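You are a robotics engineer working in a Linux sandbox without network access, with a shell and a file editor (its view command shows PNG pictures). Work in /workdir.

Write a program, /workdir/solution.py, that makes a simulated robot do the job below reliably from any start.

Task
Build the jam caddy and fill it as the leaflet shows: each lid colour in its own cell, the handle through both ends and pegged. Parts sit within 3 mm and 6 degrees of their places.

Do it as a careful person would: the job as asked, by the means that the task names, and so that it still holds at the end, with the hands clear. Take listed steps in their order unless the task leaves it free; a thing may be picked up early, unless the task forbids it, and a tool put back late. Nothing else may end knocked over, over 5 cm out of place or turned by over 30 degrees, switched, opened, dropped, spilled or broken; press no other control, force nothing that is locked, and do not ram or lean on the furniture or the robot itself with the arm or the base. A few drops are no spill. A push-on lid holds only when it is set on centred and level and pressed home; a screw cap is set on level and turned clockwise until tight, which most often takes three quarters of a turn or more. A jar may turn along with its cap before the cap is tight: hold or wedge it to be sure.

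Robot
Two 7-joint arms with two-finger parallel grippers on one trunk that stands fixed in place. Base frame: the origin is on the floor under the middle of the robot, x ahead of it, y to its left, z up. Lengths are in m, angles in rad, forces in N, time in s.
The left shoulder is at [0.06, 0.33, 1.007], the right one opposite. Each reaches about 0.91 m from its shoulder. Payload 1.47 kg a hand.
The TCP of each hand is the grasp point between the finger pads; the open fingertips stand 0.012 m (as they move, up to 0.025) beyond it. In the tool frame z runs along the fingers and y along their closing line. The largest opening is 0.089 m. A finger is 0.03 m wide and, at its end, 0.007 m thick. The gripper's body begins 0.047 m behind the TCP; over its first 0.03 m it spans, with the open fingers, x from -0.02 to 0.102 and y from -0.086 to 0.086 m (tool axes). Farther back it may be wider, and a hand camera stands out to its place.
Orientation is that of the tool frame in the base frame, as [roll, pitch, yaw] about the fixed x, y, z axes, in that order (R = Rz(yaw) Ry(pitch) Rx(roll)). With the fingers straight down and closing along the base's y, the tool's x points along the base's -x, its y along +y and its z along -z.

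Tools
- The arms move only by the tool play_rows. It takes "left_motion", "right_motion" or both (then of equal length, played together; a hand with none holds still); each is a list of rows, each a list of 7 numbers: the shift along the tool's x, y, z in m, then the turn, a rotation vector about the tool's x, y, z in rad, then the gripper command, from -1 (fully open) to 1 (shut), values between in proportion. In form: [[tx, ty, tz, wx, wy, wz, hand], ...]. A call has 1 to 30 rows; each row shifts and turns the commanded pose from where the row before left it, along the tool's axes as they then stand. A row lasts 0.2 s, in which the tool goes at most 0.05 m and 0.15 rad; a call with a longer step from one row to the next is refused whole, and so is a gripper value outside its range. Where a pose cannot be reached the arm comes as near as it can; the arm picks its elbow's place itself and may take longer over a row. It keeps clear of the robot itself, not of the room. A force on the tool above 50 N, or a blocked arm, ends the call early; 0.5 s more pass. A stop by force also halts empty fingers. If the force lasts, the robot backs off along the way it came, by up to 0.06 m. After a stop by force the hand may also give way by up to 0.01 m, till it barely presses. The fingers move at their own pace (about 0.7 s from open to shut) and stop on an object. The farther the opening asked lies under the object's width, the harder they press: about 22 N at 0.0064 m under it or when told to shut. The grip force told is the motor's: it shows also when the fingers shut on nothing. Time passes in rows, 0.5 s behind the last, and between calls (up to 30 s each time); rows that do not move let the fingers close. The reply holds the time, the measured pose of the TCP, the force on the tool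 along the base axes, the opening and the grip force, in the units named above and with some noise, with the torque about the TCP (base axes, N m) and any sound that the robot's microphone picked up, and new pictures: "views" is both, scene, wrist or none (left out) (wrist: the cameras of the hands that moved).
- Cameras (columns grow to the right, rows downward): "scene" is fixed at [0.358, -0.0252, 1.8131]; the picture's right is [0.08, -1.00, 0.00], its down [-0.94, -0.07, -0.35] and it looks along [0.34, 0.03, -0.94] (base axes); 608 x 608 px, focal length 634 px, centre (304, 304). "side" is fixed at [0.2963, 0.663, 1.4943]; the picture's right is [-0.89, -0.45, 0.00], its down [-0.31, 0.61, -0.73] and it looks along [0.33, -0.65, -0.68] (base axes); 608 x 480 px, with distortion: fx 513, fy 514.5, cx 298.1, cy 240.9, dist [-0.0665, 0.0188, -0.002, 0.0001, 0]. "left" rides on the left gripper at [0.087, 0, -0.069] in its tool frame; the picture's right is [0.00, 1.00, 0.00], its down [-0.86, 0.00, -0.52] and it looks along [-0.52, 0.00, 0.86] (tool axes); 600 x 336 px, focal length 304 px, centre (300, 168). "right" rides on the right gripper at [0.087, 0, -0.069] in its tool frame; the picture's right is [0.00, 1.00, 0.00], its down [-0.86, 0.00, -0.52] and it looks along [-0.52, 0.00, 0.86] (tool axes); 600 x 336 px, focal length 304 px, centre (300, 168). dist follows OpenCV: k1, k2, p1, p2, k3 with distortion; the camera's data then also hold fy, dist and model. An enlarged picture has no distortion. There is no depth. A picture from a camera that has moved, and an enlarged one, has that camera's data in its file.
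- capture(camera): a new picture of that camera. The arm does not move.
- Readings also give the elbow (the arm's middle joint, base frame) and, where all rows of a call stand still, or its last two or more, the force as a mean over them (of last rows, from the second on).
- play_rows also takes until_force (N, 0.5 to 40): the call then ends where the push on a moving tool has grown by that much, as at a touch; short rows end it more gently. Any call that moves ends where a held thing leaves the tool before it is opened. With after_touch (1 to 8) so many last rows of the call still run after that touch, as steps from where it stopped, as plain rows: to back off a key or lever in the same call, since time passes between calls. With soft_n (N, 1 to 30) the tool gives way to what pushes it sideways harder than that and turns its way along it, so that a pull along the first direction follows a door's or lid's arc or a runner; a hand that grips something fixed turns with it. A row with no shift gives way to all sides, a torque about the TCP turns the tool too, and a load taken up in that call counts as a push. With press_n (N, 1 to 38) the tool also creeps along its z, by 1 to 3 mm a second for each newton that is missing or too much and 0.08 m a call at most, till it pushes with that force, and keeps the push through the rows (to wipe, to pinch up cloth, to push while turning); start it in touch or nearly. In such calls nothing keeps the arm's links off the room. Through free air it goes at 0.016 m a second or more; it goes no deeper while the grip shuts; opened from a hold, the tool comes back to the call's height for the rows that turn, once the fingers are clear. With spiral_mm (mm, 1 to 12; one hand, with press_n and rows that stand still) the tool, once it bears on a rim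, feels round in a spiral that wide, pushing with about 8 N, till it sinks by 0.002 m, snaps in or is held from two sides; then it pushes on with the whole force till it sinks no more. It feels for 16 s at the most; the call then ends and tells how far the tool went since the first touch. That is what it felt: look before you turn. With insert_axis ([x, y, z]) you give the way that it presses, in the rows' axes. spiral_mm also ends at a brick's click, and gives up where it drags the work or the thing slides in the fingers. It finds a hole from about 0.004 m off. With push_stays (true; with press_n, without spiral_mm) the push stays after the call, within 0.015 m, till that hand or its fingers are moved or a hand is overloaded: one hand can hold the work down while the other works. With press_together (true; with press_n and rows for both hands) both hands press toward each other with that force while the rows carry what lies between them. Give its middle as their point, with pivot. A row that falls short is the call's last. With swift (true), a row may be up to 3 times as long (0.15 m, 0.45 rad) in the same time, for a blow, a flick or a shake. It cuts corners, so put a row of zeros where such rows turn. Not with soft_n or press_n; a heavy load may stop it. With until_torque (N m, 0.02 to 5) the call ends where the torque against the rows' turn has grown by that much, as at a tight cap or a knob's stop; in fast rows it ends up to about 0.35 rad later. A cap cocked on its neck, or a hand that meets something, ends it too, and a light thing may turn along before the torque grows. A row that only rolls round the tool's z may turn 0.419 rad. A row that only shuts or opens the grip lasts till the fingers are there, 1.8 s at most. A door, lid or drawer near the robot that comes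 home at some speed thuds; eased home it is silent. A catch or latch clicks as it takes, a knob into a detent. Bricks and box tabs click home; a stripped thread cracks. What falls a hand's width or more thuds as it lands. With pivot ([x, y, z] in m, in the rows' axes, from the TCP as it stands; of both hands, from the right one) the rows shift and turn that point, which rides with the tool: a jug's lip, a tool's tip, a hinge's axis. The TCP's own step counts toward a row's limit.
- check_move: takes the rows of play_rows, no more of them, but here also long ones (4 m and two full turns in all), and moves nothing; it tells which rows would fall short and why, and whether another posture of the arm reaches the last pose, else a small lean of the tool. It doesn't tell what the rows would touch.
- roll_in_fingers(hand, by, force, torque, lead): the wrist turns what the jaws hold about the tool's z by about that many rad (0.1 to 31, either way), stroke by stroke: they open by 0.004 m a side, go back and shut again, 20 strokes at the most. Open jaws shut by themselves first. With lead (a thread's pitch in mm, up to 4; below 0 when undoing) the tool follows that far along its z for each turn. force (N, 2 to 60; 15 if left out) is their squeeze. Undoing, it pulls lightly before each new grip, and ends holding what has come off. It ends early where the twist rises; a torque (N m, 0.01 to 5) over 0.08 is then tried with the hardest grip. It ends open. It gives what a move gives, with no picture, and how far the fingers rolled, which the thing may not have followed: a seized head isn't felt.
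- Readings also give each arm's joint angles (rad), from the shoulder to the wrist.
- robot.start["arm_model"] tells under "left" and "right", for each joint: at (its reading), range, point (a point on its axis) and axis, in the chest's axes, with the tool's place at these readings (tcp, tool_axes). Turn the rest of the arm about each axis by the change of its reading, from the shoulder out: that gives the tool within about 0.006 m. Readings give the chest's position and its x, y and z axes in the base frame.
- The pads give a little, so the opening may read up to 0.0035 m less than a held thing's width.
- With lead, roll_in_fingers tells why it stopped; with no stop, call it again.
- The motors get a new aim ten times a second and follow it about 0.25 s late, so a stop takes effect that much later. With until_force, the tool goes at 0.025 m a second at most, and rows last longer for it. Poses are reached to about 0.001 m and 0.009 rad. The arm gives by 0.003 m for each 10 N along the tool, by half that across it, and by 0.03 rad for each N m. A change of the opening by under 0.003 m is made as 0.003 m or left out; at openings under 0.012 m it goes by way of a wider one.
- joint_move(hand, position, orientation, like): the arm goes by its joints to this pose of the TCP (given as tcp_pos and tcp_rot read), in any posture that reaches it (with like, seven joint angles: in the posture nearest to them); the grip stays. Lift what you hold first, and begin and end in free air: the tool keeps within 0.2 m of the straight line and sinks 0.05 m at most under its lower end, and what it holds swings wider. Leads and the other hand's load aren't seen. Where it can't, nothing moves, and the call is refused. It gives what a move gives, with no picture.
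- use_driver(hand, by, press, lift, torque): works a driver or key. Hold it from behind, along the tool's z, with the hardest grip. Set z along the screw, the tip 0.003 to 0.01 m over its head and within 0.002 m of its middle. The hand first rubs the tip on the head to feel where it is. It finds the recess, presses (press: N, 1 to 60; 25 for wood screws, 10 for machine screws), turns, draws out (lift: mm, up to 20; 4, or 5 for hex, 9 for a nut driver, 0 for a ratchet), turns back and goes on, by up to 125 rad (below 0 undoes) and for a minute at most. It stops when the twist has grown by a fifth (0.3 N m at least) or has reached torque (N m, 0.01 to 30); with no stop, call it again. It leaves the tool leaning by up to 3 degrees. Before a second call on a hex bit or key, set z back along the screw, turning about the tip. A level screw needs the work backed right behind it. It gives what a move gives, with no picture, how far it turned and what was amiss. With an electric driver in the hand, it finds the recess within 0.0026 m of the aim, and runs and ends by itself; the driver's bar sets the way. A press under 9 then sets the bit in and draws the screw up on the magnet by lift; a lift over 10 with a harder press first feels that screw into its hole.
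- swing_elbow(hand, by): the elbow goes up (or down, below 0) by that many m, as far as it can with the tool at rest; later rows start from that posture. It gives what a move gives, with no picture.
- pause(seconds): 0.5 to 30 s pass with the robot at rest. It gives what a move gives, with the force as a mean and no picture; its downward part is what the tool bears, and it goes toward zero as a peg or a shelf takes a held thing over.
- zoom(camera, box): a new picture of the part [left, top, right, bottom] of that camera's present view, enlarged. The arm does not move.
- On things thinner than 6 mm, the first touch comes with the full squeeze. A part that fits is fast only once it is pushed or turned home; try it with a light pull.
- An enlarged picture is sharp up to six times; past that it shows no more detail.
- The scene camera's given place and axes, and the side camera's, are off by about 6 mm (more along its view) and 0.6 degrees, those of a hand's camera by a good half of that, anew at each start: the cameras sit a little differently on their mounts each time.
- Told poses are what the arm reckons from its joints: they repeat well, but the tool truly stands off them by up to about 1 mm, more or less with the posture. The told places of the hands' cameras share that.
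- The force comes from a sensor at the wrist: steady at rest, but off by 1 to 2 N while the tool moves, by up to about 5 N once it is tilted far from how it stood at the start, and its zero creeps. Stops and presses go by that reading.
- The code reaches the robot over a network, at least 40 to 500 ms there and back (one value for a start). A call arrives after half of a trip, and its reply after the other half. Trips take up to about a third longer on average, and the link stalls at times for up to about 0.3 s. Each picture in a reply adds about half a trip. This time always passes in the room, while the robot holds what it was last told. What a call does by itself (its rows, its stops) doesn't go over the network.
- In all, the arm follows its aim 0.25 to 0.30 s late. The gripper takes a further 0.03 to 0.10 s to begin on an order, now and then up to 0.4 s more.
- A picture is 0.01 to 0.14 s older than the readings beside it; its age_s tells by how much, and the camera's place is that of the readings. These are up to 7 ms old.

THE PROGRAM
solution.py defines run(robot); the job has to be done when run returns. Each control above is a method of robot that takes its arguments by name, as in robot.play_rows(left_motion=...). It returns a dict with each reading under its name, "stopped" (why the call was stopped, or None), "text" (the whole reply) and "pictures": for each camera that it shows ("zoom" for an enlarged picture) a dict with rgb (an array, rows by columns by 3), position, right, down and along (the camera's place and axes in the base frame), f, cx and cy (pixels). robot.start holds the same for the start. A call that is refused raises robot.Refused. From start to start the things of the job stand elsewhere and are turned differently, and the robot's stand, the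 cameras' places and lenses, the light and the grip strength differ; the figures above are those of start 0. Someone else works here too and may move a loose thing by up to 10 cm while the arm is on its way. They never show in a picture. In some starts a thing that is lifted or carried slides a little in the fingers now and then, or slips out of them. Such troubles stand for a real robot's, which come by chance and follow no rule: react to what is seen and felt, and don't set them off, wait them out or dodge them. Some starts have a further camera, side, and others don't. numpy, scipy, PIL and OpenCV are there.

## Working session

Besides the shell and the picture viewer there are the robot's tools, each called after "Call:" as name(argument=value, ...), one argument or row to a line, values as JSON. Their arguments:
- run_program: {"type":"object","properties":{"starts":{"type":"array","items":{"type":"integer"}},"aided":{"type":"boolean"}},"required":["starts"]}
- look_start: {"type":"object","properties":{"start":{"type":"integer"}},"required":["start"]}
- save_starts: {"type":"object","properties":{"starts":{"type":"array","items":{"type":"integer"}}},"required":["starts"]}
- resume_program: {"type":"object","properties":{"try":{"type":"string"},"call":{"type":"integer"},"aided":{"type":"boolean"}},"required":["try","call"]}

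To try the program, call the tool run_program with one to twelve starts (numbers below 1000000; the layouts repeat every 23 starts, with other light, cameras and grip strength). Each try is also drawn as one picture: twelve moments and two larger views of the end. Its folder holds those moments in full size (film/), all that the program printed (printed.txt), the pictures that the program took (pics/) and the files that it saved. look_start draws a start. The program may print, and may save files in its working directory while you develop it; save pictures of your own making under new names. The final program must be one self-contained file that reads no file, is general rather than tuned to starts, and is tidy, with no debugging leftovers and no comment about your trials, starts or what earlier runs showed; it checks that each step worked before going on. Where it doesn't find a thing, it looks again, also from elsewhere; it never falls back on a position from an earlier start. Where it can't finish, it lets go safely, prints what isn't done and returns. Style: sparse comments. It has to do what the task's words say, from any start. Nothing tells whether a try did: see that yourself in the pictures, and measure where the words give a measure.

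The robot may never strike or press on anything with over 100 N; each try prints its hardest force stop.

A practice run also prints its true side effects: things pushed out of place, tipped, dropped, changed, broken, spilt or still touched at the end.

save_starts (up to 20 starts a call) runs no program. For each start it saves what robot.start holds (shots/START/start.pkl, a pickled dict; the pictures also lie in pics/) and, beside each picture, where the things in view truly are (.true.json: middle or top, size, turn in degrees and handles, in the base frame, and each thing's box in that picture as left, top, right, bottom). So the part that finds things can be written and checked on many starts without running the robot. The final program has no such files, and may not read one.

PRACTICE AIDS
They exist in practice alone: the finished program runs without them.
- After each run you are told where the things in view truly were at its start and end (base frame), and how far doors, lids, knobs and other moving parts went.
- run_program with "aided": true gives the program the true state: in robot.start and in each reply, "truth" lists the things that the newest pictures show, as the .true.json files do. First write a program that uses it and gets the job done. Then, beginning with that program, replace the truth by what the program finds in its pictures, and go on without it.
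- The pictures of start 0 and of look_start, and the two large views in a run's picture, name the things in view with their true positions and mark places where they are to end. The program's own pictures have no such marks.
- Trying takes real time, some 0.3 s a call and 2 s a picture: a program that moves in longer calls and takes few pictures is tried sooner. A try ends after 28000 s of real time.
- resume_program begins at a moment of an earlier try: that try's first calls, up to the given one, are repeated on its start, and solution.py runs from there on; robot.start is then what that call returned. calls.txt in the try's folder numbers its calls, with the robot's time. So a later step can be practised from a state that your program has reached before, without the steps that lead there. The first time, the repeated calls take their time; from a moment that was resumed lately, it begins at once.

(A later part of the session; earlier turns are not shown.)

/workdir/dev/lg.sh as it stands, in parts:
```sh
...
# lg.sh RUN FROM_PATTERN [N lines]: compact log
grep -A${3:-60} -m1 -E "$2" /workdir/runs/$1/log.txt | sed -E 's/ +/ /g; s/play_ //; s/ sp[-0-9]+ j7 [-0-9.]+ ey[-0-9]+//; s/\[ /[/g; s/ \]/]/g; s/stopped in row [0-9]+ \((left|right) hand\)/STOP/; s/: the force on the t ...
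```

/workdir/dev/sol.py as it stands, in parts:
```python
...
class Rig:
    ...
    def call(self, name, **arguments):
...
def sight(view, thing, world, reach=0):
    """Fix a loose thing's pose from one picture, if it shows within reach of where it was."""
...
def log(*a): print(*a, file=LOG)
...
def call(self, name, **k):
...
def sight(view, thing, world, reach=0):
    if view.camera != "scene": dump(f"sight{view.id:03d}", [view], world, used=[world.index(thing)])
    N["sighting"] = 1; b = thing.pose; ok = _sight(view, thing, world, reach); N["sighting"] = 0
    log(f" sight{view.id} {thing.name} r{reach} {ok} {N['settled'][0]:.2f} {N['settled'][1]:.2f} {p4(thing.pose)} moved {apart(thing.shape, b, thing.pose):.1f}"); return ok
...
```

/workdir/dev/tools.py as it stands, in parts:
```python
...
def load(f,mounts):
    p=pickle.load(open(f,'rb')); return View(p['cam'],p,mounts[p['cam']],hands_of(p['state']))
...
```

Call:
run_program(
  starts=[1,2,4,8,9,10,11,12,13,14,15,16],
  aided=true,
)

```text
start 1: the program ran to its end; ended at 1442 s after 674 calls; force stops 0; side effects: none; picture: runs/017_start1/film.png
truly, at the start (base frame, m): caddy frame middle [0.743, 0.02, 0.795], turned -87.0 degrees; side slat middle [0.576, 0.311, 0.748], turned -87.0 degrees; side slat middle [0.631, 0.314, 0.748], turned -87.0 degrees; long divider middle [0.689, 0.317, 0.748], turned -87.0 degrees; short divider middle [0.743, 0.391, 0.748], turned -87.0 degrees; short divider middle [0.752, 0.246, 0.748], turned -87.0 degrees; strawberry jam jar middle [0.7, -0.278, 0.76], turned -112.0 degrees; apricot jam jar middle [0.62, -0.368, 0.76], turned -95.0 degrees; plum jam jar middle [0.695, -0.193, 0.76], turned -78.0 degrees; gooseberry jam jar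 middle [0.615, -0.283, 0.76], turned -111.0 degrees; blueberry jam jar middle [0.705, -0.363, 0.76], turned -94.0 degrees; lemon jam jar middle [0.61, -0.198, 0.76], turned -77.0 degrees; handle bar middle [0.779, -0.268, 0.749], turned -87.0 degrees; peg middle [0.589, 0.171, 0.752], turned -87.0 degrees; peg middle [0.659, 0.175, 0.752], turned -87.0 degrees
truly, at the end (base frame, m): caddy frame middle [0.622, 0.012, 0.795], turned -90.0 degrees; side slat middle [0.682, 0.012, 0.756], turned -90.0 degrees; side slat middle [0.564, 0.011, 0.756], turned -90.0 degrees; long divider middle [0.715, 0.122, 0.737], turned -71.0 degrees; short divider middle [0.743, 0.391, 0.748], turned -87.0 degrees; short divider middle [0.752, 0.246, 0.748], turned -87.0 degrees; strawberry jam jar middle [0.7, -0.278, 0.76], turned -112.0 degrees; apricot jam jar middle [0.62, -0.368, 0.76], turned -95.0 degrees; plum jam jar middle [0.695, -0.193, 0.76], turned -78.0 degrees; gooseberry jam jar middle [0.615, -0.283, 0.76], turned -111.0 degrees; blueberry jam jar middle [0.705, -0.363, 0.76], turned -94.0 degrees; lemon jam jar middle [0.61, -0.198, 0.76], turned -77.0 degrees; handle bar middle [0.779, -0.268, 0.749], turned -87.0 degrees; peg middle [0.589, 0.171, 0.752], turned -87.0 degrees; peg middle [0.659, 0.175, 0.752], turned -87.0 degrees; cream work board middle [0.803, 0.023, 0.738], turned -87.0 degrees
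Trying again: the slat has slipped from the fingers.
Trying again: the slat has slipped from the fingers.
Trying again: the long divider has slipped from the fingers.
Trying again: the long divider is not to be found.
Trying again: the long divider is not to be seen.
Trying again: the long divider is not to be seen.
Trying again: the long divider is not to be found.
The caddy is built and filled.

start 2: the program ran to its end; ended at 555 s after 299 calls; force stops 0; side effects: none; picture: runs/017_start2/film.png
truly, at the start (base frame, m): caddy frame middle [0.716, 0.061, 0.795], turned -89.0 degrees; side slat middle [0.559, 0.357, 0.748], turned -89.0 degrees; side slat middle [0.614, 0.359, 0.748], turned -89.0 degrees; long divider middle [0.672, 0.36, 0.748], turned -89.0 degrees; short divider middle [0.73, 0.431, 0.748], turned -89.0 degrees; short divider middle [0.733, 0.286, 0.748], turned -89.0 degrees; strawberry jam jar middle [0.662, -0.236, 0.76], turned -114.0 degrees; apricot jam jar middle [0.579, -0.322, 0.76], turned -97.0 degrees; plum jam jar middle [0.66, -0.151, 0.76], turned -80.0 degrees; gooseberry jam jar middle [0.577, -0.237, 0.76], turned -113.0 degrees; blueberry jam jar middle [0.664, -0.321, 0.76], turned -96.0 degrees; lemon jam jar middle [0.575, -0.152, 0.76], turned -79.0 degrees; handle bar middle [0.742, -0.229, 0.749], turned -89.0 degrees; peg middle [0.567, 0.218, 0.752], turned -89.0 degrees; peg middle [0.637, 0.219, 0.752], turned -89.0 degrees
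truly, at the end (base frame, m): caddy frame middle [0.589, 0.059, 0.795], turned -89.0 degrees; side slat middle [0.648, 0.06, 0.756], turned -89.0 degrees; side slat middle [0.53, 0.058, 0.756], turned -89.0 degrees; long divider middle [0.7, 0.363, 0.743], turned -90.0 degrees; short divider middle [0.73, 0.431, 0.748], turned -89.0 degrees; short divider middle [0.733, 0.286, 0.748], turned -89.0 degrees; strawberry jam jar middle [0.662, -0.236, 0.76], turned -114.0 degrees; apricot jam jar middle [0.579, -0.322, 0.76], turned -97.0 degrees; plum jam jar middle [0.66, -0.151, 0.76], turned -80.0 degrees; gooseberry jam jar middle [0.577, -0.237, 0.76], turned -113.0 degrees; blueberry jam jar middle [0.664, -0.321, 0.76], turned -96.0 degrees; lemon jam jar middle [0.575, -0.152, 0.76], turned -79.0 degrees; handle bar middle [0.742, -0.229, 0.749], turned -89.0 degrees; peg middle [0.567, 0.218, 0.752], turned -89.0 degrees; peg middle [0.637, 0.219, 0.752], turned -89.0 degrees; cream work board middle [0.776, 0.062, 0.738], turned -89.0 degrees
Trying again: the slat has slipped from the fingers.
Trying again: the slat is not to be seen.
Trying again: the slat has slipped from the fingers.
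Trying again: the long divider has slipped from the fingers.
Trying again: there is no way to take the long divider.
Trying again: there is no way to take the long divider.
Trying again: there is no way to take the long divider.
Trying again: there is no way to take the long divider.
The caddy is built and filled.

start 4: the program ran to its end; ended at 2007 s after 860 calls; force stops 0; side effects: none; picture: runs/017_start4/film.png
truly, at the start (base frame, m): caddy frame middle [0.731, -0.01, 0.795], turned -92.0 degrees; side slat middle [0.589, 0.294, 0.748], turned -92.0 degrees; side slat middle [0.644, 0.293, 0.748], turned -92.0 degrees; long divider middle [0.702, 0.291, 0.748], turned -92.0 degrees; short divider middle [0.763, 0.36, 0.748], turned -92.0 degrees; short divider middle [0.759, 0.215, 0.748], turned -92.0 degrees; strawberry jam jar middle [0.663, -0.303, 0.76], turned -117.0 degrees; apricot jam jar middle [0.576, -0.386, 0.76], turned -100.0 degrees; plum jam jar middle [0.665, -0.218, 0.76], turned -83.0 degrees; gooseberry jam jar middle [0.578, -0.301, 0.76], turned -116.0 degrees; blueberry jam jar middle [0.661, -0.388, 0.76], turned -99.0 degrees; lemon jam jar middle [0.58, -0.216, 0.76], turned -82.0 degrees; handle bar middle [0.743, -0.3, 0.749], turned -92.0 degrees; peg middle [0.59, 0.154, 0.752], turned -92.0 degrees; peg middle [0.66, 0.152, 0.752], turned -92.0 degrees
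truly, at the end (base frame, m): caddy frame middle [0.598, -0.017, 0.795], turned -90.0 degrees; side slat middle [0.649, 0.132, 0.746], turned -44.0 degrees; side slat middle [0.539, -0.017, 0.756], turned -90.0 degrees; long divider middle [0.683, 0.205, 0.748], turned -78.0 degrees; short divider middle [0.763, 0.36, 0.748], turned -92.0 degrees; short divider middle [0.759, 0.215, 0.748], turned -92.0 degrees; strawberry jam jar middle [0.663, -0.303, 0.76], turned -117.0 degrees; apricot jam jar middle [0.576, -0.386, 0.76], turned -100.0 degrees; plum jam jar middle [0.665, -0.218, 0.76], turned -83.0 degrees; gooseberry jam jar middle [0.578, -0.301, 0.76], turned -116.0 degrees; blueberry jam jar middle [0.661, -0.388, 0.76], turned -99.0 degrees; lemon jam jar middle [0.58, -0.216, 0.76], turned -82.0 degrees; handle bar middle [0.743, -0.3, 0.749], turned -92.0 degrees; peg middle [0.59, 0.154, 0.752], turned -92.0 degrees; peg middle [0.661, 0.152, 0.752], turned -137.0 degrees; cream work board middle [0.791, -0.011, 0.738], turned -92.0 degrees
Trying again: the slat has slipped from the fingers.
Trying again: there is no way to take the slat.
Trying again: there is no way to take the slat.
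Trying again: there is no way to take the slat.
Trying again: there is no way to take the slat.
Trying again: the slat has slipped from the fingers.
Trying again: the long divider has slipped from the fingers.
Trying again: the long divider is not to be found.
Trying again: the long divider is not to be seen.
Trying again: the long divider is not to be found.
Trying again: the long divider is not to be found.
The caddy is built and filled.

start 8: the program ran to its end; ended at 783 s after 446 calls; force stops 0; side effects: none; picture: runs/017_start8/film.png
truly, at the start (base frame, m): caddy frame middle [0.732, -0.077, 0.795], turned -93.0 degrees; side slat middle [0.601, 0.231, 0.748], turned -93.0 degrees; side slat middle [0.656, 0.228, 0.748], turned -93.0 degrees; long divider middle [0.714, 0.224, 0.748], turned -93.0 degrees; short divider middle [0.777, 0.291, 0.748], turned -93.0 degrees; short divider middle [0.768, 0.146, 0.748], turned -93.0 degrees; strawberry jam jar middle [0.655, -0.368, 0.76], turned -118.0 degrees; apricot jam jar middle [0.564, -0.448, 0.76], turned -101.0 degrees; plum jam jar middle [0.66, -0.283, 0.76], turned -84.0 degrees; gooseberry jam jar middle [0.57, -0.363, 0.76], turned -117.0 degrees; blueberry jam jar middle [0.649, -0.453, 0.76], turned -100.0 degrees; lemon jam jar middle [0.575, -0.278, 0.76], turned -83.0 degrees; handle bar middle [0.735, -0.368, 0.749], turned -93.0 degrees; peg middle [0.597, 0.091, 0.752], turned -93.0 degrees; peg middle [0.667, 0.087, 0.752], turned -93.0 degrees; cream work board middle [0.792, -0.081, 0.738], turned -93.0 degrees
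truly, at the end (base frame, m): caddy frame middle [0.609, -0.071, 0.795], turned -90.0 degrees; side slat middle [0.668, -0.071, 0.756], turned -89.0 degrees; side slat middle [0.55, -0.072, 0.756], turned -90.0 degrees; long divider middle [0.603, -0.07, 0.756], turned -60.0 degrees; short divider middle [0.777, 0.291, 0.748], turned -93.0 degrees; short divider middle [0.768, 0.146, 0.748], turned -93.0 degrees; strawberry jam jar middle [0.655, -0.368, 0.76], turned -118.0 degrees; apricot jam jar middle [0.565, -0.448, 0.76], turned -101.0 degrees; plum jam jar middle [0.66, -0.283, 0.76], turned -84.0 degrees; gooseberry jam jar middle [0.57, -0.363, 0.76], turned -117.0 degrees; blueberry jam jar middle [0.649, -0.453, 0.76], turned -100.0 degrees; lemon jam jar middle [0.575, -0.278, 0.76], turned -83.0 degrees; handle bar middle [0.735, -0.368, 0.749], turned -93.0 degrees; peg middle [0.597, 0.091, 0.752], turned -82.0 degrees; peg middle [0.667, 0.087, 0.752], turned -93.0 degrees; cream work board middle [0.792, -0.081, 0.738], turned -93.0 degrees
Trying again: the slat has slipped from the fingers.
Trying again: the slat has slipped from the fingers.
Trying again: the long divider has slipped from the fingers.
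Trying again: the fingers do not get hold of the long divider.
Trying again: the fingers do not get hold of the long divider.
Trying again: the fingers do not get hold of the long divider.
Trying again: there is no way to take the long divider.
The caddy is built and filled.

start 9: the program ran to its end; ended at 1525 s after 765 calls; force stops 0; side effects: none; picture: runs/017_start9/film.png
truly, at the start (base frame, m): caddy frame middle [0.743, -0.07, 0.795], turned -93.0 degrees; side slat middle [0.607, 0.236, 0.748], turned -93.0 degrees; side slat middle [0.662, 0.234, 0.748], turned -93.0 degrees; long divider middle [0.72, 0.231, 0.748], turned -93.0 degrees; short divider middle [0.782, 0.299, 0.748], turned -93.0 degrees; short divider middle [0.776, 0.154, 0.748], turned -93.0 degrees; strawberry jam jar middle [0.67, -0.362, 0.76], turned -118.0 degrees; apricot jam jar middle [0.582, -0.443, 0.76], turned -101.0 degrees; plum jam jar middle [0.674, -0.277, 0.76], turned -84.0 degrees; gooseberry jam jar middle [0.585, -0.358, 0.76], turned -117.0 degrees; blueberry jam jar middle [0.667, -0.447, 0.76], turned -100.0 degrees; lemon jam jar middle [0.589, -0.273, 0.76], turned -83.0 degrees; handle bar middle [0.75, -0.361, 0.749], turned -93.0 degrees; peg middle [0.606, 0.096, 0.752], turned -93.0 degrees; peg middle [0.676, 0.093, 0.752], turned -93.0 degrees
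truly, at the end (base frame, m): caddy frame middle [0.617, -0.061, 0.795], turned -90.0 degrees; side slat middle [0.676, -0.061, 0.756], turned -90.0 degrees; side slat middle [0.558, -0.062, 0.756], turned -90.0 degrees; long divider middle [0.617, -0.061, 0.756], turned -90.0 degrees; short divider middle [0.617, -0.034, 0.756], turned 180.0 degrees; short divider middle [0.616, -0.089, 0.756], turned 0.0 degrees; strawberry jam jar middle [0.555, -0.185, 0.754], turned -71.0 degrees; apricot jam jar middle [0.55, -0.568, 0.745], turned 175.0 degrees; plum jam jar middle [0.586, -0.117, 0.768], turned -85.0 degrees; gooseberry jam jar middle [0.585, -0.358, 0.76], turned -117.0 degrees; blueberry jam jar middle [0.667, -0.447, 0.76], turned -100.0 degrees; lemon jam jar middle [0.648, -0.116, 0.768], turned -76.0 degrees; handle bar middle [0.75, -0.36, 0.749], turned -93.0 degrees; peg middle [0.606, 0.096, 0.752], turned -93.0 degrees; peg middle [0.675, 0.093, 0.752], turned -93.0 degrees; cream work board middle [0.803, -0.073, 0.738], turned -93.0 degrees
Trying again: the frame does not match its pictures.
Trying again: the purple jar has slipped from the fingers.
Trying again: the orange jar has slipped from the fingers.
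Trying again: there is no way to take the orange jar.
Trying again: there is no way to take the orange jar.
Trying again: there is no way to take the orange jar.
Trying again: there is no way to take the orange jar.
Trying again: the red jar has slipped from the fingers.
Trying again: the red jar is not to be seen.
Trying again: the fingers do not get hold of the red jar.
Trying again: the fingers do not get hold of the red jar.
Trying again: the fingers do not get hold of the red jar.
Trying again: the yellow jar is not to be seen.
The caddy is built and filled.

start 10: the program ran to its end; ended at 2246 s after 1120 calls; force stops 0; side effects: jc lemon on the floor; picture: runs/017_start10/film.png
truly, at the start (base frame, m): caddy frame middle [0.731, -0.041, 0.795], turned -88.0 degrees; side slat middle [0.571, 0.254, 0.748], turned -88.0 degrees; side slat middle [0.626, 0.256, 0.748], turned -88.0 degrees; long divider middle [0.684, 0.258, 0.748], turned -88.0 degrees; short divider middle [0.74, 0.33, 0.748], turned -88.0 degrees; short divider middle [0.745, 0.185, 0.748], turned -88.0 degrees; strawberry jam jar middle [0.681, -0.338, 0.76], turned -113.0 degrees; apricot jam jar middle [0.599, -0.426, 0.76], turned -96.0 degrees; plum jam jar middle [0.678, -0.253, 0.76], turned -79.0 degrees; gooseberry jam jar middle [0.596, -0.341, 0.76], turned -112.0 degrees; blueberry jam jar middle [0.684, -0.423, 0.76], turned -95.0 degrees; lemon jam jar middle [0.593, -0.256, 0.76], turned -78.0 degrees; handle bar middle [0.761, -0.33, 0.749], turned -88.0 degrees; peg middle [0.581, 0.114, 0.752], turned -88.0 degrees; peg middle [0.651, 0.116, 0.752], turned -88.0 degrees
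truly, at the end (base frame, m): caddy frame middle [0.613, -0.047, 0.795], turned -89.0 degrees; side slat middle [0.672, -0.046, 0.756], turned -89.0 degrees; side slat middle [0.554, -0.048, 0.756], turned -89.0 degrees; long divider middle [0.613, -0.047, 0.756], turned -89.0 degrees; short divider middle [0.614, -0.075, 0.756], turned -1.0 degrees; short divider middle [0.613, -0.02, 0.756], turned 1.0 degrees; strawberry jam jar middle [0.582, 0.008, 0.768], turned 33.0 degrees; apricot jam jar middle [0.583, -0.047, 0.768], turned -41.0 degrees; plum jam jar middle [0.581, -0.1, 0.768], turned -83.0 degrees; gooseberry jam jar middle [0.596, -0.341, 0.76], turned -112.0 degrees; blueberry jam jar middle [0.684, -0.423, 0.76], turned -95.0 degrees; lemon jam jar middle [0.266, -0.244, 0.027], turned -52.0 degrees; handle bar middle [0.761, -0.33, 0.749], turned -88.0 degrees; peg middle [0.581, 0.114, 0.752], turned -88.0 degrees; peg middle [0.651, 0.116, 0.752], turned -88.0 degrees; cream work board middle [0.791, -0.039, 0.738], turned -88.0 degrees
Trying again: the purple jar has slipped from the fingers.
Trying again: the orange jar has slipped from the fingers.
Trying again: the red jar has slipped from the fingers.
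Trying again: the yellow jar has slipped from the fingers.
Trying again: the yellow jar is not to be found.
Trying again: the yellow jar is not to be found.
Trying again: the yellow jar is not to be found.
Trying again: the yellow jar is not to be found.
The caddy is built and filled.

start 11: the program ran to its end; ended at 1663 s after 864 calls; force stops 1, the hardest at 50 N; side effects: none; picture: runs/017_start11/film.png
truly, at the start (base frame, m): caddy frame middle [0.721, -0.025, 0.795], turned -92.0 degrees; side slat middle [0.583, 0.28, 0.748], turned -92.0 degrees; side slat middle [0.638, 0.278, 0.748], turned -92.0 degrees; long divider middle [0.696, 0.276, 0.748], turned -92.0 degrees; short divider middle [0.758, 0.344, 0.748], turned -92.0 degrees; short divider middle [0.752, 0.199, 0.748], turned -92.0 degrees; strawberry jam jar middle [0.65, -0.318, 0.76], turned -117.0 degrees; apricot jam jar middle [0.561, -0.399, 0.76], turned -100.0 degrees; plum jam jar middle [0.653, -0.233, 0.76], turned -83.0 degrees; gooseberry jam jar middle [0.565, -0.314, 0.76], turned -116.0 degrees; blueberry jam jar middle [0.646, -0.403, 0.76], turned -99.0 degrees; lemon jam jar middle [0.568, -0.229, 0.76], turned -82.0 degrees; handle bar middle [0.73, -0.316, 0.749], turned -92.0 degrees; peg middle [0.582, 0.14, 0.752], turned -92.0 degrees; peg middle [0.652, 0.138, 0.752], turned -92.0 degrees
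truly, at the end (base frame, m): caddy frame middle [0.593, -0.02, 0.795], turned -90.0 degrees; side slat middle [0.652, -0.02, 0.756], turned -90.0 degrees; side slat middle [0.534, -0.02, 0.756], turned -90.0 degrees; long divider middle [0.593, -0.02, 0.756], turned -90.0 degrees; short divider middle [0.593, 0.007, 0.756], turned -180.0 degrees; short divider middle [0.593, -0.047, 0.756], turned 1.0 degrees; strawberry jam jar middle [0.563, 0.036, 0.768], turned -115.0 degrees; apricot jam jar middle [0.149, -0.123, 0.069], turned -120.0 degrees; plum jam jar middle [0.562, -0.075, 0.768], turned -82.0 degrees; gooseberry jam jar middle [0.565, -0.314, 0.76], turned -116.0 degrees; blueberry jam jar middle [0.582, -0.165, 0.754], turned -130.0 degrees; lemon jam jar middle [0.6, -0.283, 0.754], turned -149.0 degrees; handle bar middle [0.73, -0.316, 0.749], turned -92.0 degrees; peg middle [0.582, 0.14, 0.752], turned -92.0 degrees; peg middle [0.652, 0.138, 0.752], turned -92.0 degrees; cream work board middle [0.781, -0.028, 0.738], turned -92.0 degrees
Trying again: the orange jar has slipped from the fingers.
Trying again: the orange jar is not to be found.
Trying again: the orange jar is not to be seen.
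Trying again: the left arm has met something.
Trying again: the left hand does not get where it is sent.
Trying again: the yellow jar has slipped from the fingers.
Trying again: the left hand does not get where it is sent.
Trying again: the left hand does not get where it is sent.
Trying again: the left hand does not get where it is sent.
Trying again: the left hand does not get where it is sent.
Trying again: the blue jar has slipped from the fingers.
Trying again: the left hand does not get where it is sent.
Trying again: the left hand does not get where it is sent.
Trying again: the left hand does not get where it is sent.
Trying again: the left hand does not get where it is sent.
Trying again: the left hand does not get where it is sent.
Trying again: the left hand does not get where it is sent.
Trying again: the left hand does not get where it is sent.
Trying again: the left hand does not get where it is sent.
Trying again: the left hand does not get where it is sent.
The caddy is built and filled.
The hands are not clear: the left hand does not get where it is sent.

start 12: the program ran to its end; ended at 2442 s after 1153 calls; force stops 0; side effects: none; picture: runs/017_start12/film.png
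truly, at the start (base frame, m): caddy frame middle [0.734, -0.024, 0.795], turned -91.0 degrees; side slat middle [0.591, 0.279, 0.748], turned -91.0 degrees; side slat middle [0.646, 0.278, 0.748], turned -91.0 degrees; long divider middle [0.704, 0.277, 0.748], turned -91.0 degrees; short divider middle [0.764, 0.346, 0.748], turned -91.0 degrees; short divider middle [0.761, 0.201, 0.748], turned -91.0 degrees; strawberry jam jar middle [0.668, -0.317, 0.76], turned -116.0 degrees; apricot jam jar middle [0.581, -0.401, 0.76], turned -99.0 degrees; plum jam jar middle [0.67, -0.232, 0.76], turned -82.0 degrees; gooseberry jam jar middle [0.583, -0.316, 0.76], turned -115.0 degrees; blueberry jam jar middle [0.666, -0.402, 0.76], turned -98.0 degrees; lemon jam jar middle [0.585, -0.231, 0.76], turned -81.0 degrees; handle bar middle [0.748, -0.314, 0.749], turned -91.0 degrees; peg middle [0.593, 0.139, 0.752], turned -91.0 degrees; peg middle [0.663, 0.138, 0.752], turned -91.0 degrees
truly, at the end (base frame, m): caddy frame middle [0.614, -0.017, 0.795], turned -90.0 degrees; side slat middle [0.591, 0.279, 0.748], turned -91.0 degrees; side slat middle [0.646, 0.278, 0.748], turned -91.0 degrees; long divider middle [0.704, 0.277, 0.748], turned -91.0 degrees; short divider middle [0.764, 0.346, 0.748], turned -91.0 degrees; short divider middle [0.761, 0.201, 0.748], turned -91.0 degrees; strawberry jam jar middle [0.583, 0.037, 0.768], turned -114.0 degrees; apricot jam jar middle [0.584, -0.017, 0.768], turned -69.0 degrees; plum jam jar middle [0.584, -0.072, 0.768], turned -89.0 degrees; gooseberry jam jar middle [0.645, 0.039, 0.768], turned -100.0 degrees; blueberry jam jar middle [0.645, -0.016, 0.768], turned 54.0 degrees; lemon jam jar middle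 [0.646, -0.072, 0.768], turned -76.0 degrees; handle bar middle [0.614, -0.017, 0.838], turned 90.0 degrees; peg middle [0.72, 0.147, 0.751], turned 135.0 degrees; peg middle [0.609, 0.002, 0.746], turned -151.0 degrees; cream work board middle [0.794, -0.025, 0.738], turned -91.0 degrees
Trying again: the purple jar has slipped from the fingers.
Trying again: the handle has slipped from the fingers.
Trying again: the peg has slipped from the fingers.
Trying again: the peg does not go in.
Trying again: the peg does not go in.
Trying again: the peg does not go in.
Trying again: the peg does not go in.
Trying again: the peg has slipped from the fingers.
Trying again: the peg is not to be seen.
Trying again: the peg is not to be seen.
Trying again: the peg is not to be seen.
Trying again: the peg is not to be seen.
The caddy is built and filled.

start 13: the program ran to its end; ended at 1314 s after 709 calls; force stops 0; side effects: none; picture: runs/017_start13/film.png
truly, at the start (base frame, m): caddy frame middle [0.741, -0.035, 0.795], turned -89.0 degrees; side slat middle [0.585, 0.262, 0.748], turned -89.0 degrees; side slat middle [0.64, 0.263, 0.748], turned -89.0 degrees; long divider middle [0.698, 0.264, 0.748], turned -89.0 degrees; short divider middle [0.756, 0.335, 0.748], turned -89.0 degrees; short divider middle [0.759, 0.19, 0.748], turned -89.0 degrees; strawberry jam jar middle [0.687, -0.331, 0.76], turned -114.0 degrees; apricot jam jar middle [0.604, -0.418, 0.76], turned -97.0 degrees; plum jam jar middle [0.686, -0.246, 0.76], turned -80.0 degrees; gooseberry jam jar middle [0.602, -0.333, 0.76], turned -113.0 degrees; blueberry jam jar middle [0.689, -0.416, 0.76], turned -96.0 degrees; lemon jam jar middle [0.601, -0.248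, 0.76], turned -79.0 degrees; handle bar middle [0.767, -0.325, 0.749], turned -89.0 degrees; peg middle [0.593, 0.122, 0.752], turned -89.0 degrees; peg middle [0.663, 0.123, 0.752], turned -89.0 degrees; scrap tin middle [0.715, 0.71, 0.734], turned -90.0 degrees
truly, at the end (base frame, m): caddy frame middle [0.611, -0.024, 0.795], turned -90.0 degrees; side slat middle [0.585, 0.262, 0.748], turned -89.0 degrees; side slat middle [0.64, 0.263, 0.748], turned -89.0 degrees; long divider middle [0.698, 0.264, 0.748], turned -89.0 degrees; short divider middle [0.756, 0.335, 0.748], turned -89.0 degrees; short divider middle [0.759, 0.19, 0.748], turned -89.0 degrees; strawberry jam jar middle [0.581, 0.033, 0.768], turned -114.0 degrees; apricot jam jar middle [0.582, -0.024, 0.768], turned -51.0 degrees; plum jam jar middle [0.581, -0.078, 0.768], turned -81.0 degrees; gooseberry jam jar middle [0.642, 0.033, 0.768], turned -85.0 degrees; blueberry jam jar middle [0.642, -0.024, 0.768], turned 53.0 degrees; lemon jam jar middle [0.643, -0.079, 0.768], turned -80.0 degrees; handle bar middle [0.612, -0.024, 0.838], turned 90.0 degrees; peg middle [0.616, 0.128, 0.738], turned -31.0 degrees; peg middle [0.59, -0.051, 0.746], turned -91.0 degrees; cream work board middle [0.801, -0.034, 0.738], turned -89.0 degrees
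Trying again: the handle has slipped from the fingers.
Trying again: the peg has slipped from the fingers.
Trying again: the peg is not to be seen.
Trying again: the peg is not to be seen.
Trying again: the peg is not to be seen.
Trying again: the peg is not to be seen.
Trying again: the peg has slipped from the fingers.
Trying again: there is no way to take the peg.
Trying again: there is no way to take the peg.
Trying again: there is no way to take the peg.
Trying again: there is no way to take the peg.
The caddy is built and filled.

start 14: the program ran to its end; ended at 1924 s after 1097 calls; force stops 0; side effects: none; picture: runs/017_start14/film.png
truly, at the start (base frame, m): caddy frame middle [0.738, -0.065, 0.795], turned -87.0 degrees; side slat middle [0.572, 0.226, 0.748], turned -87.0 degrees; side slat middle [0.627, 0.229, 0.748], turned -87.0 degrees; long divider middle [0.685, 0.233, 0.748], turned -87.0 degrees; short divider middle [0.74, 0.306, 0.748], turned -87.0 degrees; short divider middle [0.748, 0.161, 0.748], turned -87.0 degrees; strawberry jam jar middle [0.695, -0.363, 0.76], turned -112.0 degrees; apricot jam jar middle [0.614, -0.452, 0.76], turned -95.0 degrees; plum jam jar middle [0.69, -0.278, 0.76], turned -78.0 degrees; gooseberry jam jar middle [0.61, -0.367, 0.76], turned -111.0 degrees; blueberry jam jar middle [0.699, -0.448, 0.76], turned -94.0 degrees; lemon jam jar middle [0.605, -0.283, 0.76], turned -77.0 degrees; handle bar middle [0.774, -0.353, 0.749], turned -87.0 degrees; peg middle [0.585, 0.087, 0.752], turned -87.0 degrees; peg middle [0.654, 0.091, 0.752], turned -87.0 degrees
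truly, at the end (base frame, m): caddy frame middle [0.639, -0.069, 0.795], turned -92.0 degrees; side slat middle [0.698, -0.07, 0.756], turned -92.0 degrees; side slat middle [0.58, -0.067, 0.756], turned -92.0 degrees; long divider middle [0.639, -0.069, 0.756], turned -92.0 degrees; short divider middle [0.638, -0.097, 0.756], turned -2.0 degrees; short divider middle [0.64, -0.042, 0.756], turned -2.0 degrees; strawberry jam jar middle [0.609, -0.011, 0.768], turned -116.0 degrees; apricot jam jar middle [0.609, -0.067, 0.768], turned -53.0 degrees; plum jam jar middle [0.606, -0.121, 0.768], turned -83.0 degrees; gooseberry jam jar middle [0.671, -0.015, 0.768], turned -86.0 degrees; blueberry jam jar middle [0.669, -0.068, 0.768], turned 67.0 degrees; lemon jam jar middle [0.669, -0.124, 0.768], turned -81.0 degrees; handle bar middle [0.639, -0.068, 0.838], turned 88.0 degrees; peg middle [0.792, 0.14, 0.738], turned 75.0 degrees; peg middle [0.657, 0.09, 0.755], turned -82.0 degrees; cream work board middle [0.799, -0.062, 0.738], turned -87.0 degrees
Trying again: the handle has slipped from the fingers.
Trying again: the peg has slipped from the fingers.
Trying again: the peg is not to be seen.
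Trying again: the left hand does not come free.
Trying again: the peg is not to be seen.
Trying again: the peg is not to be seen.
Trying again: the peg has slipped from the fingers.
Trying again: the fingers do not get hold of the peg.
Trying again: the fingers do not get hold of the peg.
Trying again: the fingers do not get hold of the peg.
Trying again: the fingers do not get hold of the peg.
The caddy is built and filled.

start 15: the program ran to its end; ended at 39 s after 32 calls; force stops 0; side effects: none; picture: runs/017_start15/film.png
truly, at the start (base frame, m): caddy frame middle [0.734, 0.021, 0.795], turned -91.0 degrees; side slat middle [0.589, 0.323, 0.748], turned -91.0 degrees; side slat middle [0.644, 0.322, 0.748], turned -91.0 degrees; long divider middle [0.702, 0.321, 0.748], turned -91.0 degrees; short divider middle [0.762, 0.39, 0.748], turned -91.0 degrees; short divider middle [0.76, 0.245, 0.748], turned -91.0 degrees; strawberry jam jar middle [0.669, -0.273, 0.76], turned -116.0 degrees; apricot jam jar middle [0.582, -0.357, 0.76], turned -99.0 degrees; plum jam jar middle [0.67, -0.188, 0.76], turned -82.0 degrees; gooseberry jam jar middle [0.584, -0.272, 0.76], turned -115.0 degrees; blueberry jam jar middle [0.667, -0.358, 0.76], turned -98.0 degrees; lemon jam jar middle [0.585, -0.187, 0.76], turned -81.0 degrees; handle bar middle [0.749, -0.27, 0.749], turned -91.0 degrees; peg middle [0.591, 0.183, 0.752], turned -91.0 degrees; peg middle [0.661, 0.182, 0.752], turned -91.0 degrees; scrap tin middle [0.715, 0.71, 0.734], turned -90.0 degrees
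truly, at the end (base frame, m): caddy frame middle [0.734, 0.021, 0.795], turned -91.0 degrees; side slat middle [0.589, 0.323, 0.748], turned -91.0 degrees; side slat middle [0.644, 0.322, 0.748], turned -91.0 degrees; long divider middle [0.702, 0.321, 0.748], turned -91.0 degrees; short divider middle [0.762, 0.39, 0.748], turned -91.0 degrees; short divider middle [0.76, 0.245, 0.748], turned -91.0 degrees; strawberry jam jar middle [0.669, -0.273, 0.76], turned -116.0 degrees; apricot jam jar middle [0.582, -0.357, 0.76], turned -99.0 degrees; plum jam jar middle [0.67, -0.188, 0.76], turned -82.0 degrees; gooseberry jam jar middle [0.584, -0.272, 0.76], turned -115.0 degrees; blueberry jam jar middle [0.667, -0.358, 0.76], turned -98.0 degrees; lemon jam jar middle [0.585, -0.187, 0.76], turned -81.0 degrees; handle bar middle [0.749, -0.27, 0.749], turned -91.0 degrees; peg middle [0.591, 0.183, 0.752], turned -91.0 degrees; peg middle [0.661, 0.182, 0.752], turned -91.0 degrees; cream work board middle [0.794, 0.02, 0.738], turned -91.0 degrees
Trying again: the right arm has met something.
Trying again: the right arm has met something.
Trying again: the right arm has met something.
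Trying again: the right arm has met something.
Trying again: the right arm has met something.
Not done, because the right arm has met something. Still to be set in: every part.
The hands are not clear: the right arm has met something.

start 16: the program ran to its end; ended at 1207 s after 789 calls; force stops 2, the hardest at 78 N; side effects: none; picture: runs/017_start16/film.png
truly, at the start (base frame, m): caddy frame middle [0.726, 0.056, 0.795], turned -89.0 degrees; side slat middle [0.571, 0.353, 0.748], turned -89.0 degrees; side slat middle [0.626, 0.354, 0.748], turned -89.0 degrees; long divider middle [0.684, 0.355, 0.748], turned -89.0 degrees; short divider middle [0.742, 0.426, 0.748], turned -89.0 degrees; short divider middle [0.744, 0.281, 0.748], turned -89.0 degrees; strawberry jam jar middle [0.671, -0.24, 0.76], turned -114.0 degrees; apricot jam jar middle [0.587, -0.327, 0.76], turned -97.0 degrees; plum jam jar middle [0.67, -0.155, 0.76], turned -80.0 degrees; gooseberry jam jar middle [0.586, -0.242, 0.76], turned -113.0 degrees; blueberry jam jar middle [0.672, -0.325, 0.76], turned -96.0 degrees; lemon jam jar middle [0.585, -0.157, 0.76], turned -79.0 degrees; handle bar middle [0.751, -0.234, 0.749], turned -89.0 degrees; peg middle [0.578, 0.213, 0.752], turned -89.0 degrees; peg middle [0.648, 0.214, 0.752], turned -89.0 degrees
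truly, at the end (base frame, m): caddy frame middle [0.623, 0.011, 0.795], turned -89.0 degrees; side slat middle [0.571, 0.353, 0.748], turned -89.0 degrees; side slat middle [0.626, 0.354, 0.748], turned -89.0 degrees; long divider middle [0.684, 0.355, 0.748], turned -89.0 degrees; short divider middle [0.742, 0.426, 0.748], turned -89.0 degrees; short divider middle [0.744, 0.281, 0.748], turned -89.0 degrees; strawberry jam jar middle [0.671, -0.24, 0.76], turned -114.0 degrees; apricot jam jar middle [0.587, -0.327, 0.76], turned -97.0 degrees; plum jam jar middle [0.67, -0.155, 0.76], turned -80.0 degrees; gooseberry jam jar middle [0.586, -0.242, 0.76], turned -113.0 degrees; blueberry jam jar middle [0.672, -0.325, 0.76], turned -96.0 degrees; lemon jam jar middle [0.585, -0.157, 0.76], turned -79.0 degrees; handle bar middle [0.624, 0.011, 0.838], turned -89.0 degrees; peg middle [0.579, 0.146, 0.738], turned -5.0 degrees; peg middle [0.684, 0.163, 0.738], turned 157.0 degrees; cream work board middle [0.786, 0.057, 0.738], turned -89.0 degrees
Trying again: the handle has slipped from the fingers.
Trying again: the peg has slipped from the fingers.
Trying again: the peg does not go in.
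Trying again: the peg does not go in.
Trying again: the peg does not go in.
Trying again: the peg does not go in.
Trying again: the peg is not to be seen.
Trying again: the fingers do not get hold of the peg.
Trying again: the peg is not to be seen.
Trying again: the left arm has met something.
Trying again: the left hand does not come free.
The caddy is built and filled.
```

```bash
cd /workdir
head -12 runs/017_start15/log.txt | cut -c1-200; grep -A24 -m1 "^#1 " runs/017_start15/texts.txt | grep -E "right_(joint|elbow|tcp_pos)|stopped" | cut -c1-300; python - <<'E'
import pickle,glob,numpy as np
np.set_printoptions(precision=2,suppress=True,linewidth=200)
for n in range(20):
    s=pickle.load(open(f'shots/{n}/start.pkl','rb'))
    print(n,np.array(s['right_tcp_pos']),np.array(s['right_tcp_rot'])[2:],np.array(s['right_joint angles']),np.array(s['right_elbow']),np.array(s['left_tcp_pos']),np.array(s['left_elbow']))
E
```

```text
PLAN 15 {'drop': {'11': 5, '12': 14, '13': 7}, 'skip': [0, 1, 2, 3, 4, 5, 6, 7, 8, 9, 10]}
survey  [call 0, 0s]
  #1 swing r (566.0,-283.2,1004.9 h0.09 t179.9) w88.9 F[0. 0. 0.] sp152 j7 -2.9 ey-362   
  #2 play_ r (546.3,-268.6,995.6 h32.64 t179.7) w88.9 F[-0.2  0.1 -0.1] sp173 j7 -3.1 ey-480  stopped in row 7 (right hand): the arm was blocked; the commanded pose is n 
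TROUBLE the right arm has met something
clear_hands  [call 2, 5s]
  #3 play_ r (546.3,-269.2,995.1 h32.52 t179.7) w88.9 F[0.03 0.27 0.11] sp173 j7 -3.1 ey-479   
  #4 play_ r (546.3,-269.0,995.1 h32.52 t179.7) w88.9 F[0.03 0.26 0.11] sp173 j7 -3.1 ey-479 10  
  #5 swing r (546.3,-269.1,995.1 h32.52 t179.7) w88.9 F[0.  0.4 0.1] sp173 j7 -3.1 ey-479   
  #6 play_ r (546.3,-269.3,995.9 h32.81 t179.6) w88.9 F[-0.1  0.   0. ] sp172 j7 -3.1 ey-480  stopped in row 3 (right hand): the arm was blocked (forearm on something ou 
TROUBLE the right arm has met something
clear_hands  [call 6, 12s]
right_tcp_pos: [0.566, -0.2832, 1.0049]
right_joint angles: [-0.846, 0.192, 1.018, 1.801, -0.169, 1.244, -2.925]
right_elbow: [0.148, -0.362, 1.2892]
#2 ["right joints allow a turn about the tool's z of", 'stopped in row 7 (right hand)', 'stops so far', 'the right forearm leant on something, up to 58 N'] clock: 3.5
0 [ 0.4  -0.22  1.09] [3.14] [ 1.16 -0.53 -0.64  2.06 -0.3   1.52 -2.54] [ 0.04 -0.44  1.28] [0.38 0.09 1.06] [0.05 0.36 1.3 ]
1 [ 0.38 -0.26  1.06] [-3.14] [ 0.93 -0.61 -0.53  2.23 -0.29  1.45 -2.62] [ 0.   -0.45  1.27] [0.44 0.14 1.  ] [0.07 0.34 1.3 ]
2 [ 0.52 -0.22  0.99] [-3.14] [-1.23  0.42  1.64  1.94 -0.44  1.26 -2.58] [ 0.15 -0.42  1.28] [0.43 0.16 1.06] [0.05 0.35 1.3 ]
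3 [ 0.46 -0.36  1.06] [-3.14] [-1.06 -0.43  0.79  2.04  0.31  1.42  2.78] [ 0.05 -0.23  1.29] [0.38 0.07 1.09] [0.05 0.34 1.3 ]
4 [ 0.38 -0.26  1.09] [3.14] [ 0.94 -0.59 -0.52  2.13 -0.28  1.54 -2.63] [ 0.01 -0.45  1.28] [0.39 0.06 1.07] [0.05 0.33 1.3 ]
5 [ 0.41 -0.22  1.09] [3.14] [ 1.15 -0.52 -0.64  2.07 -0.3   1.5  -2.54] [ 0.04 -0.44  1.28] [0.38 0.1  1.09] [0.04 0.36 1.3 ]
6 [ 0.42 -0.19  1.08] [3.14] [ 1.44 -0.49 -0.82  2.   -0.35  1.5  -2.44] [ 0.08 -0.44  1.28] [0.45 0.09 1.03] [0.09 0.31 1.3 ]
7 [ 0.45 -0.34  1.03] [-3.14] [-0.98 -0.46  0.79  2.16  0.33  1.33  2.82] [ 0.04 -0.23  1.29] [0.39 0.05 1.07] [0.06 0.32 1.3 ]
8 [ 0.41 -0.34  1.06] [3.14] [-1.14 -0.7   0.79  2.15  0.48  1.53  2.64] [ 0.03 -0.17  1.26] [0.46 0.04 1.01] [0.12 0.29 1.3 ]
9 [ 0.44 -0.32  1.05] [3.13] [ 0.89 -0.48 -0.68  2.14 -0.3   1.39 -2.81] [ 0.02 -0.43  1.29] [0.46 0.07 1.01] [0.1 0.3 1.3]
10 [ 0.38 -0.27  1.06] [-3.14] [ 0.92 -0.63 -0.53  2.25 -0.3   1.47 -2.63] [-0.   -0.46  1.27] [0.44 0.13 1.05] [0.08 0.35 1.3 ]
11 [ 0.45 -0.27  1.03] [-3.14] [ 1.17 -0.44 -0.85  2.14 -0.34  1.32 -2.68] [ 0.06 -0.43  1.29] [0.38 0.08 1.09] [0.05 0.34 1.3 ]
12 [ 0.46 -0.34  1.05] [-3.14] [-1.19 -0.51  0.93  2.06  0.4   1.41  2.75] [ 0.06 -0.21  1.28] [0.4  0.55 1.08] [0.04 0.32 1.3 ]
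13 [ 0.43 -0.3   1.03] [3.14] [ 0.98 -0.51 -0.74  2.21 -0.34  1.34 -2.75] [ 0.03 -0.44  1.28] [0.5  0.61 1.  ] [0.15 0.35 1.29]
14 [ 0.41 -0.34  1.07] [3.14] [-1.14 -0.7   0.78  2.14  0.47  1.54  2.64] [ 0.03 -0.17  1.25] [0.45 0.11 1.06] [0.08 0.32 1.3 ]
15 [ 0.57 -0.28  1.01] [-3.14] [-1.14  0.56  1.53  1.77 -0.57  1.38 -2.64] [ 0.17 -0.45  1.25] [0.47 0.64 1.  ] [0.14 0.38 1.29]
16 [ 0.41 -0.21  1.04] [-3.14] [ 1.1  -0.47 -0.64  2.19 -0.28  1.35 -2.56] [ 0.05 -0.43  1.29] [0.45 0.12 1.05] [0.07 0.32 1.3 ]
17 [ 0.38 -0.33  1.1 ] [-3.14] [-1.05 -0.75  0.68  2.12  0.45  1.65  2.66] [ 0.   -0.16  1.25] [0.39 0.04 1.06] [0.07 0.32 1.3 ]
18 [ 0.36 -0.15  1.09] [3.14] [ 1.01 -0.47 -0.36  2.1  -0.16  1.49 -2.44] [ 0.03 -0.42  1.29] [0.45 0.12 1.05] [0.08 0.34 1.3 ]
19 [ 0.43 -0.18  1.08] [-3.14] [ 1.46 -0.46 -0.84  1.98 -0.34  1.48 -2.44] [ 0.09 -0.43  1.29] [0.45 0.11 1.05] [0.08 0.32 1.3 ]
```

View /workdir/runs/017_start15/film.png

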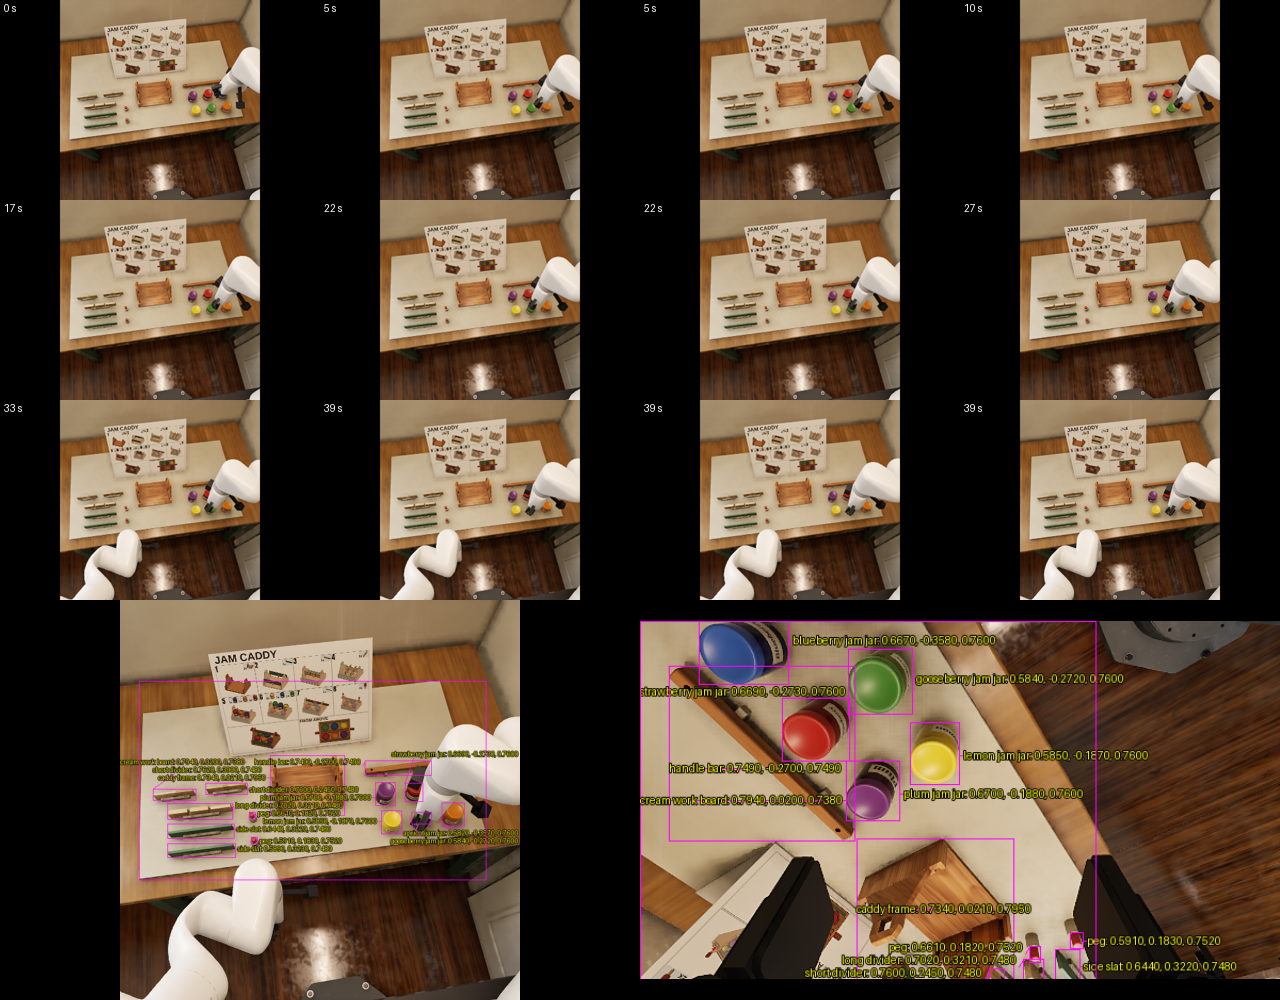

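```bash
cd /workdir && cat > dev/tr.sh <<'E'
#!/bin/bash
# tr.sh RUN [from-pattern] [N]: story of the recoveries
grep -A100000 -m1 -E "${2:-DROP}" /workdir/runs/$1/log.txt | grep -E "DROP|TROUBLE|found|carve|truth|hand_over|GAVEUP|=>|   ->| sight.*False|^take_end|set_down" | sed -E 's/ +/ /g; s/\[ /[/g; s/ \]/]/g; s/ held.*//; s/\[call.*//' | cut -c1-150 | head -${3:-40}
E
chmod +x dev/tr.sh; for s in 11 16; do echo == $s; grep -B7 -A2 -m1 "TROUBLE the left arm has met" runs/017_start$s/log.txt | sed -E 's/ +/ /g' | cut -c1-190; done; grep -h -E "^stopped" runs/017_start{11,16}/texts.txt | grep -v "as much as was asked" | cut -c1-220 | sort | uniq -c | head;  dev/tr.sh 017_start11 DROP 22
```

```text
== 11
 truth [([0.149, -0.123, 0.069], -120.0, 90, [0.036, 0.101])]
 carve226 orange jar at [626.07 44.76 756. ] -> 936 [626.24 -82.77 783.24]
 settle orange jar 0.51 0.55 d[ 25.15 -27.6 -78.22 -18.73 -90.06 -26.65]
 found orange jar (590.8,-74.0,776.3 h2.18 t89.7)
choose orange jar [call 611, 3241s]
 -> left 46.0 (609.6,-63.1,783.4 h0.54 t123.5) held [ 19. -0. 12.65 69.28 -69.28 -69.28]
 #612 play_ l (609.9,-0.8,895.1 h-0.05 t123.8) w88.8 F[0. 0.5 0.3] sp163 j7 -2.5 ey488 stopped in row 24 (left hand): the force on the tool passed its limit at 50 
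TROUBLE the left arm has met something
clear_hands [call 612, 3280s]
 #613 play_ r (399.9,-150.0,850.1 h-90.22 t179.8) w88.8 F[ 0.39 0.23 -1.59] sp327 j7 -1.1 ey-319 
== 16
 settle peg 0.94 0.98 d[-1.29 -1. -0.54 -0.93 0.73 -1.79]
 found peg (691.4,181.6,737.0 h67.25 t89.7)
choose peg [call 751, 2691s]
 -> left 14.0 (661.9,136.1,752.4 h68.29 t114.6) held [ -10.68 -0. 55.4 -110.4 110.4 -29.58]
 #752 play_ r (503.0,-221.4,972.4 h85.23 t157.7) w88.8 F[ 0.8 -1.8 -1.4] sp254 j7 1.5 ey-333 
 #753 play_ r (514.2,-228.8,978.3 h65.55 t155.7) w88.8 F[ 0.9 -2.2 -1.6] sp276 j7 1.8 ey-335 
 #754 play_ l (630.2,147.9,878.9 h71.68 t119.9) w88.8 F[0.7 0.1 0. ] sp187 j7 -0.1 ey220 stopped in row 23 (left hand): the force on the tool passed its limit at 78 
TROUBLE the left arm has met something
clear_hands [call 754, 2723s]
 #755 play_ l (631.0,148.2,883.0 h71.13 t118.4) w88.8 F[0.02 0.99 3.2 ] sp184 j7 -0.1 ey217 
      1 stopped in row 23 (left hand): the force on the tool passed its limit at 58 N (the readings are from after the stop); the commanded pose is now the measured one
      1 stopped in row 23 (left hand): the force on the tool passed its limit at 78 N (the readings are from after the stop); the commanded pose is now the measured one
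      1 stopped in row 24 (left hand): the force on the tool passed its limit at 50 N (the readings are from after the stop); the commanded pose is now the measured one
DROP orange jar (561.6,-69.9,883.5 h147.13 t0.1)
TROUBLE the orange jar has slipped from the fingers
 truth [([0.149, -0.123, 0.069], -120.0, 90, [0.036, 0.101])]
 carve93 orange jar at [561.6 -69.92 756.] -> 552 [566.52 48.27 782.47]
 truth [([0.149, -0.123, 0.069], -120.0, 90, [0.036, 0.101])]
 carve98 orange jar at [566.52 48.27 756.] -> 1825 [490.55 139.99 764.41]
 truth [([0.149, -0.123, 0.069], -120.0, 90, [0.036, 0.101])]
 carve103 orange jar at [490.55 139.99 756.] -> 39458 [456.54 159.88 783.06]
 truth [([0.149, -0.123, 0.069], -120.0, 90, [0.036, 0.101])]
 carve108 orange jar at [596.92 -143.64 756.] -> 434 [626.55 -12.24 777.38]
 truth [([0.149, -0.123, 0.069], -120.0, 90, [0.036, 0.101])]
 carve113 orange jar at [626.55 -12.24 756.] -> 1359 [603.03 -130.71 752.37]
 truth [([0.149, -0.123, 0.069], -120.0, 90, [0.036, 0.101])]
 carve118 orange jar at [603.03 -130.71 756.] -> 430 [626.01 -9.16 774.97]
 truth [([0.149, -0.123, 0.069], -120.0, 90, [0.036, 0.101])]
 carve123 orange jar at [626.01 -9.16 756.] -> 1617 [602.48 -129.79 754.02]
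 truth [([0.149, -0.123, 0.069], -120.0, 90, [0.036, 0.101])]
 carve128 orange jar at [602.48 -129.79 756.] -> 390 [625.94 -7.95 773.41]
 truth [([0.149, -0.123, 0.069], -120.0, 90, [0.036, 0.101])]
 carve133 orange jar at [625.94 -7.95 756.] -> 2064 [600.73 -130.03 755.6]
 truth [([0.149, -0.123, 0.069], -120.0, 90, [0.036, 0.101])]
 carve138 orange jar at [600.73 -130.03 756.] -> 417 [625.76 -8.26 774.03]
```

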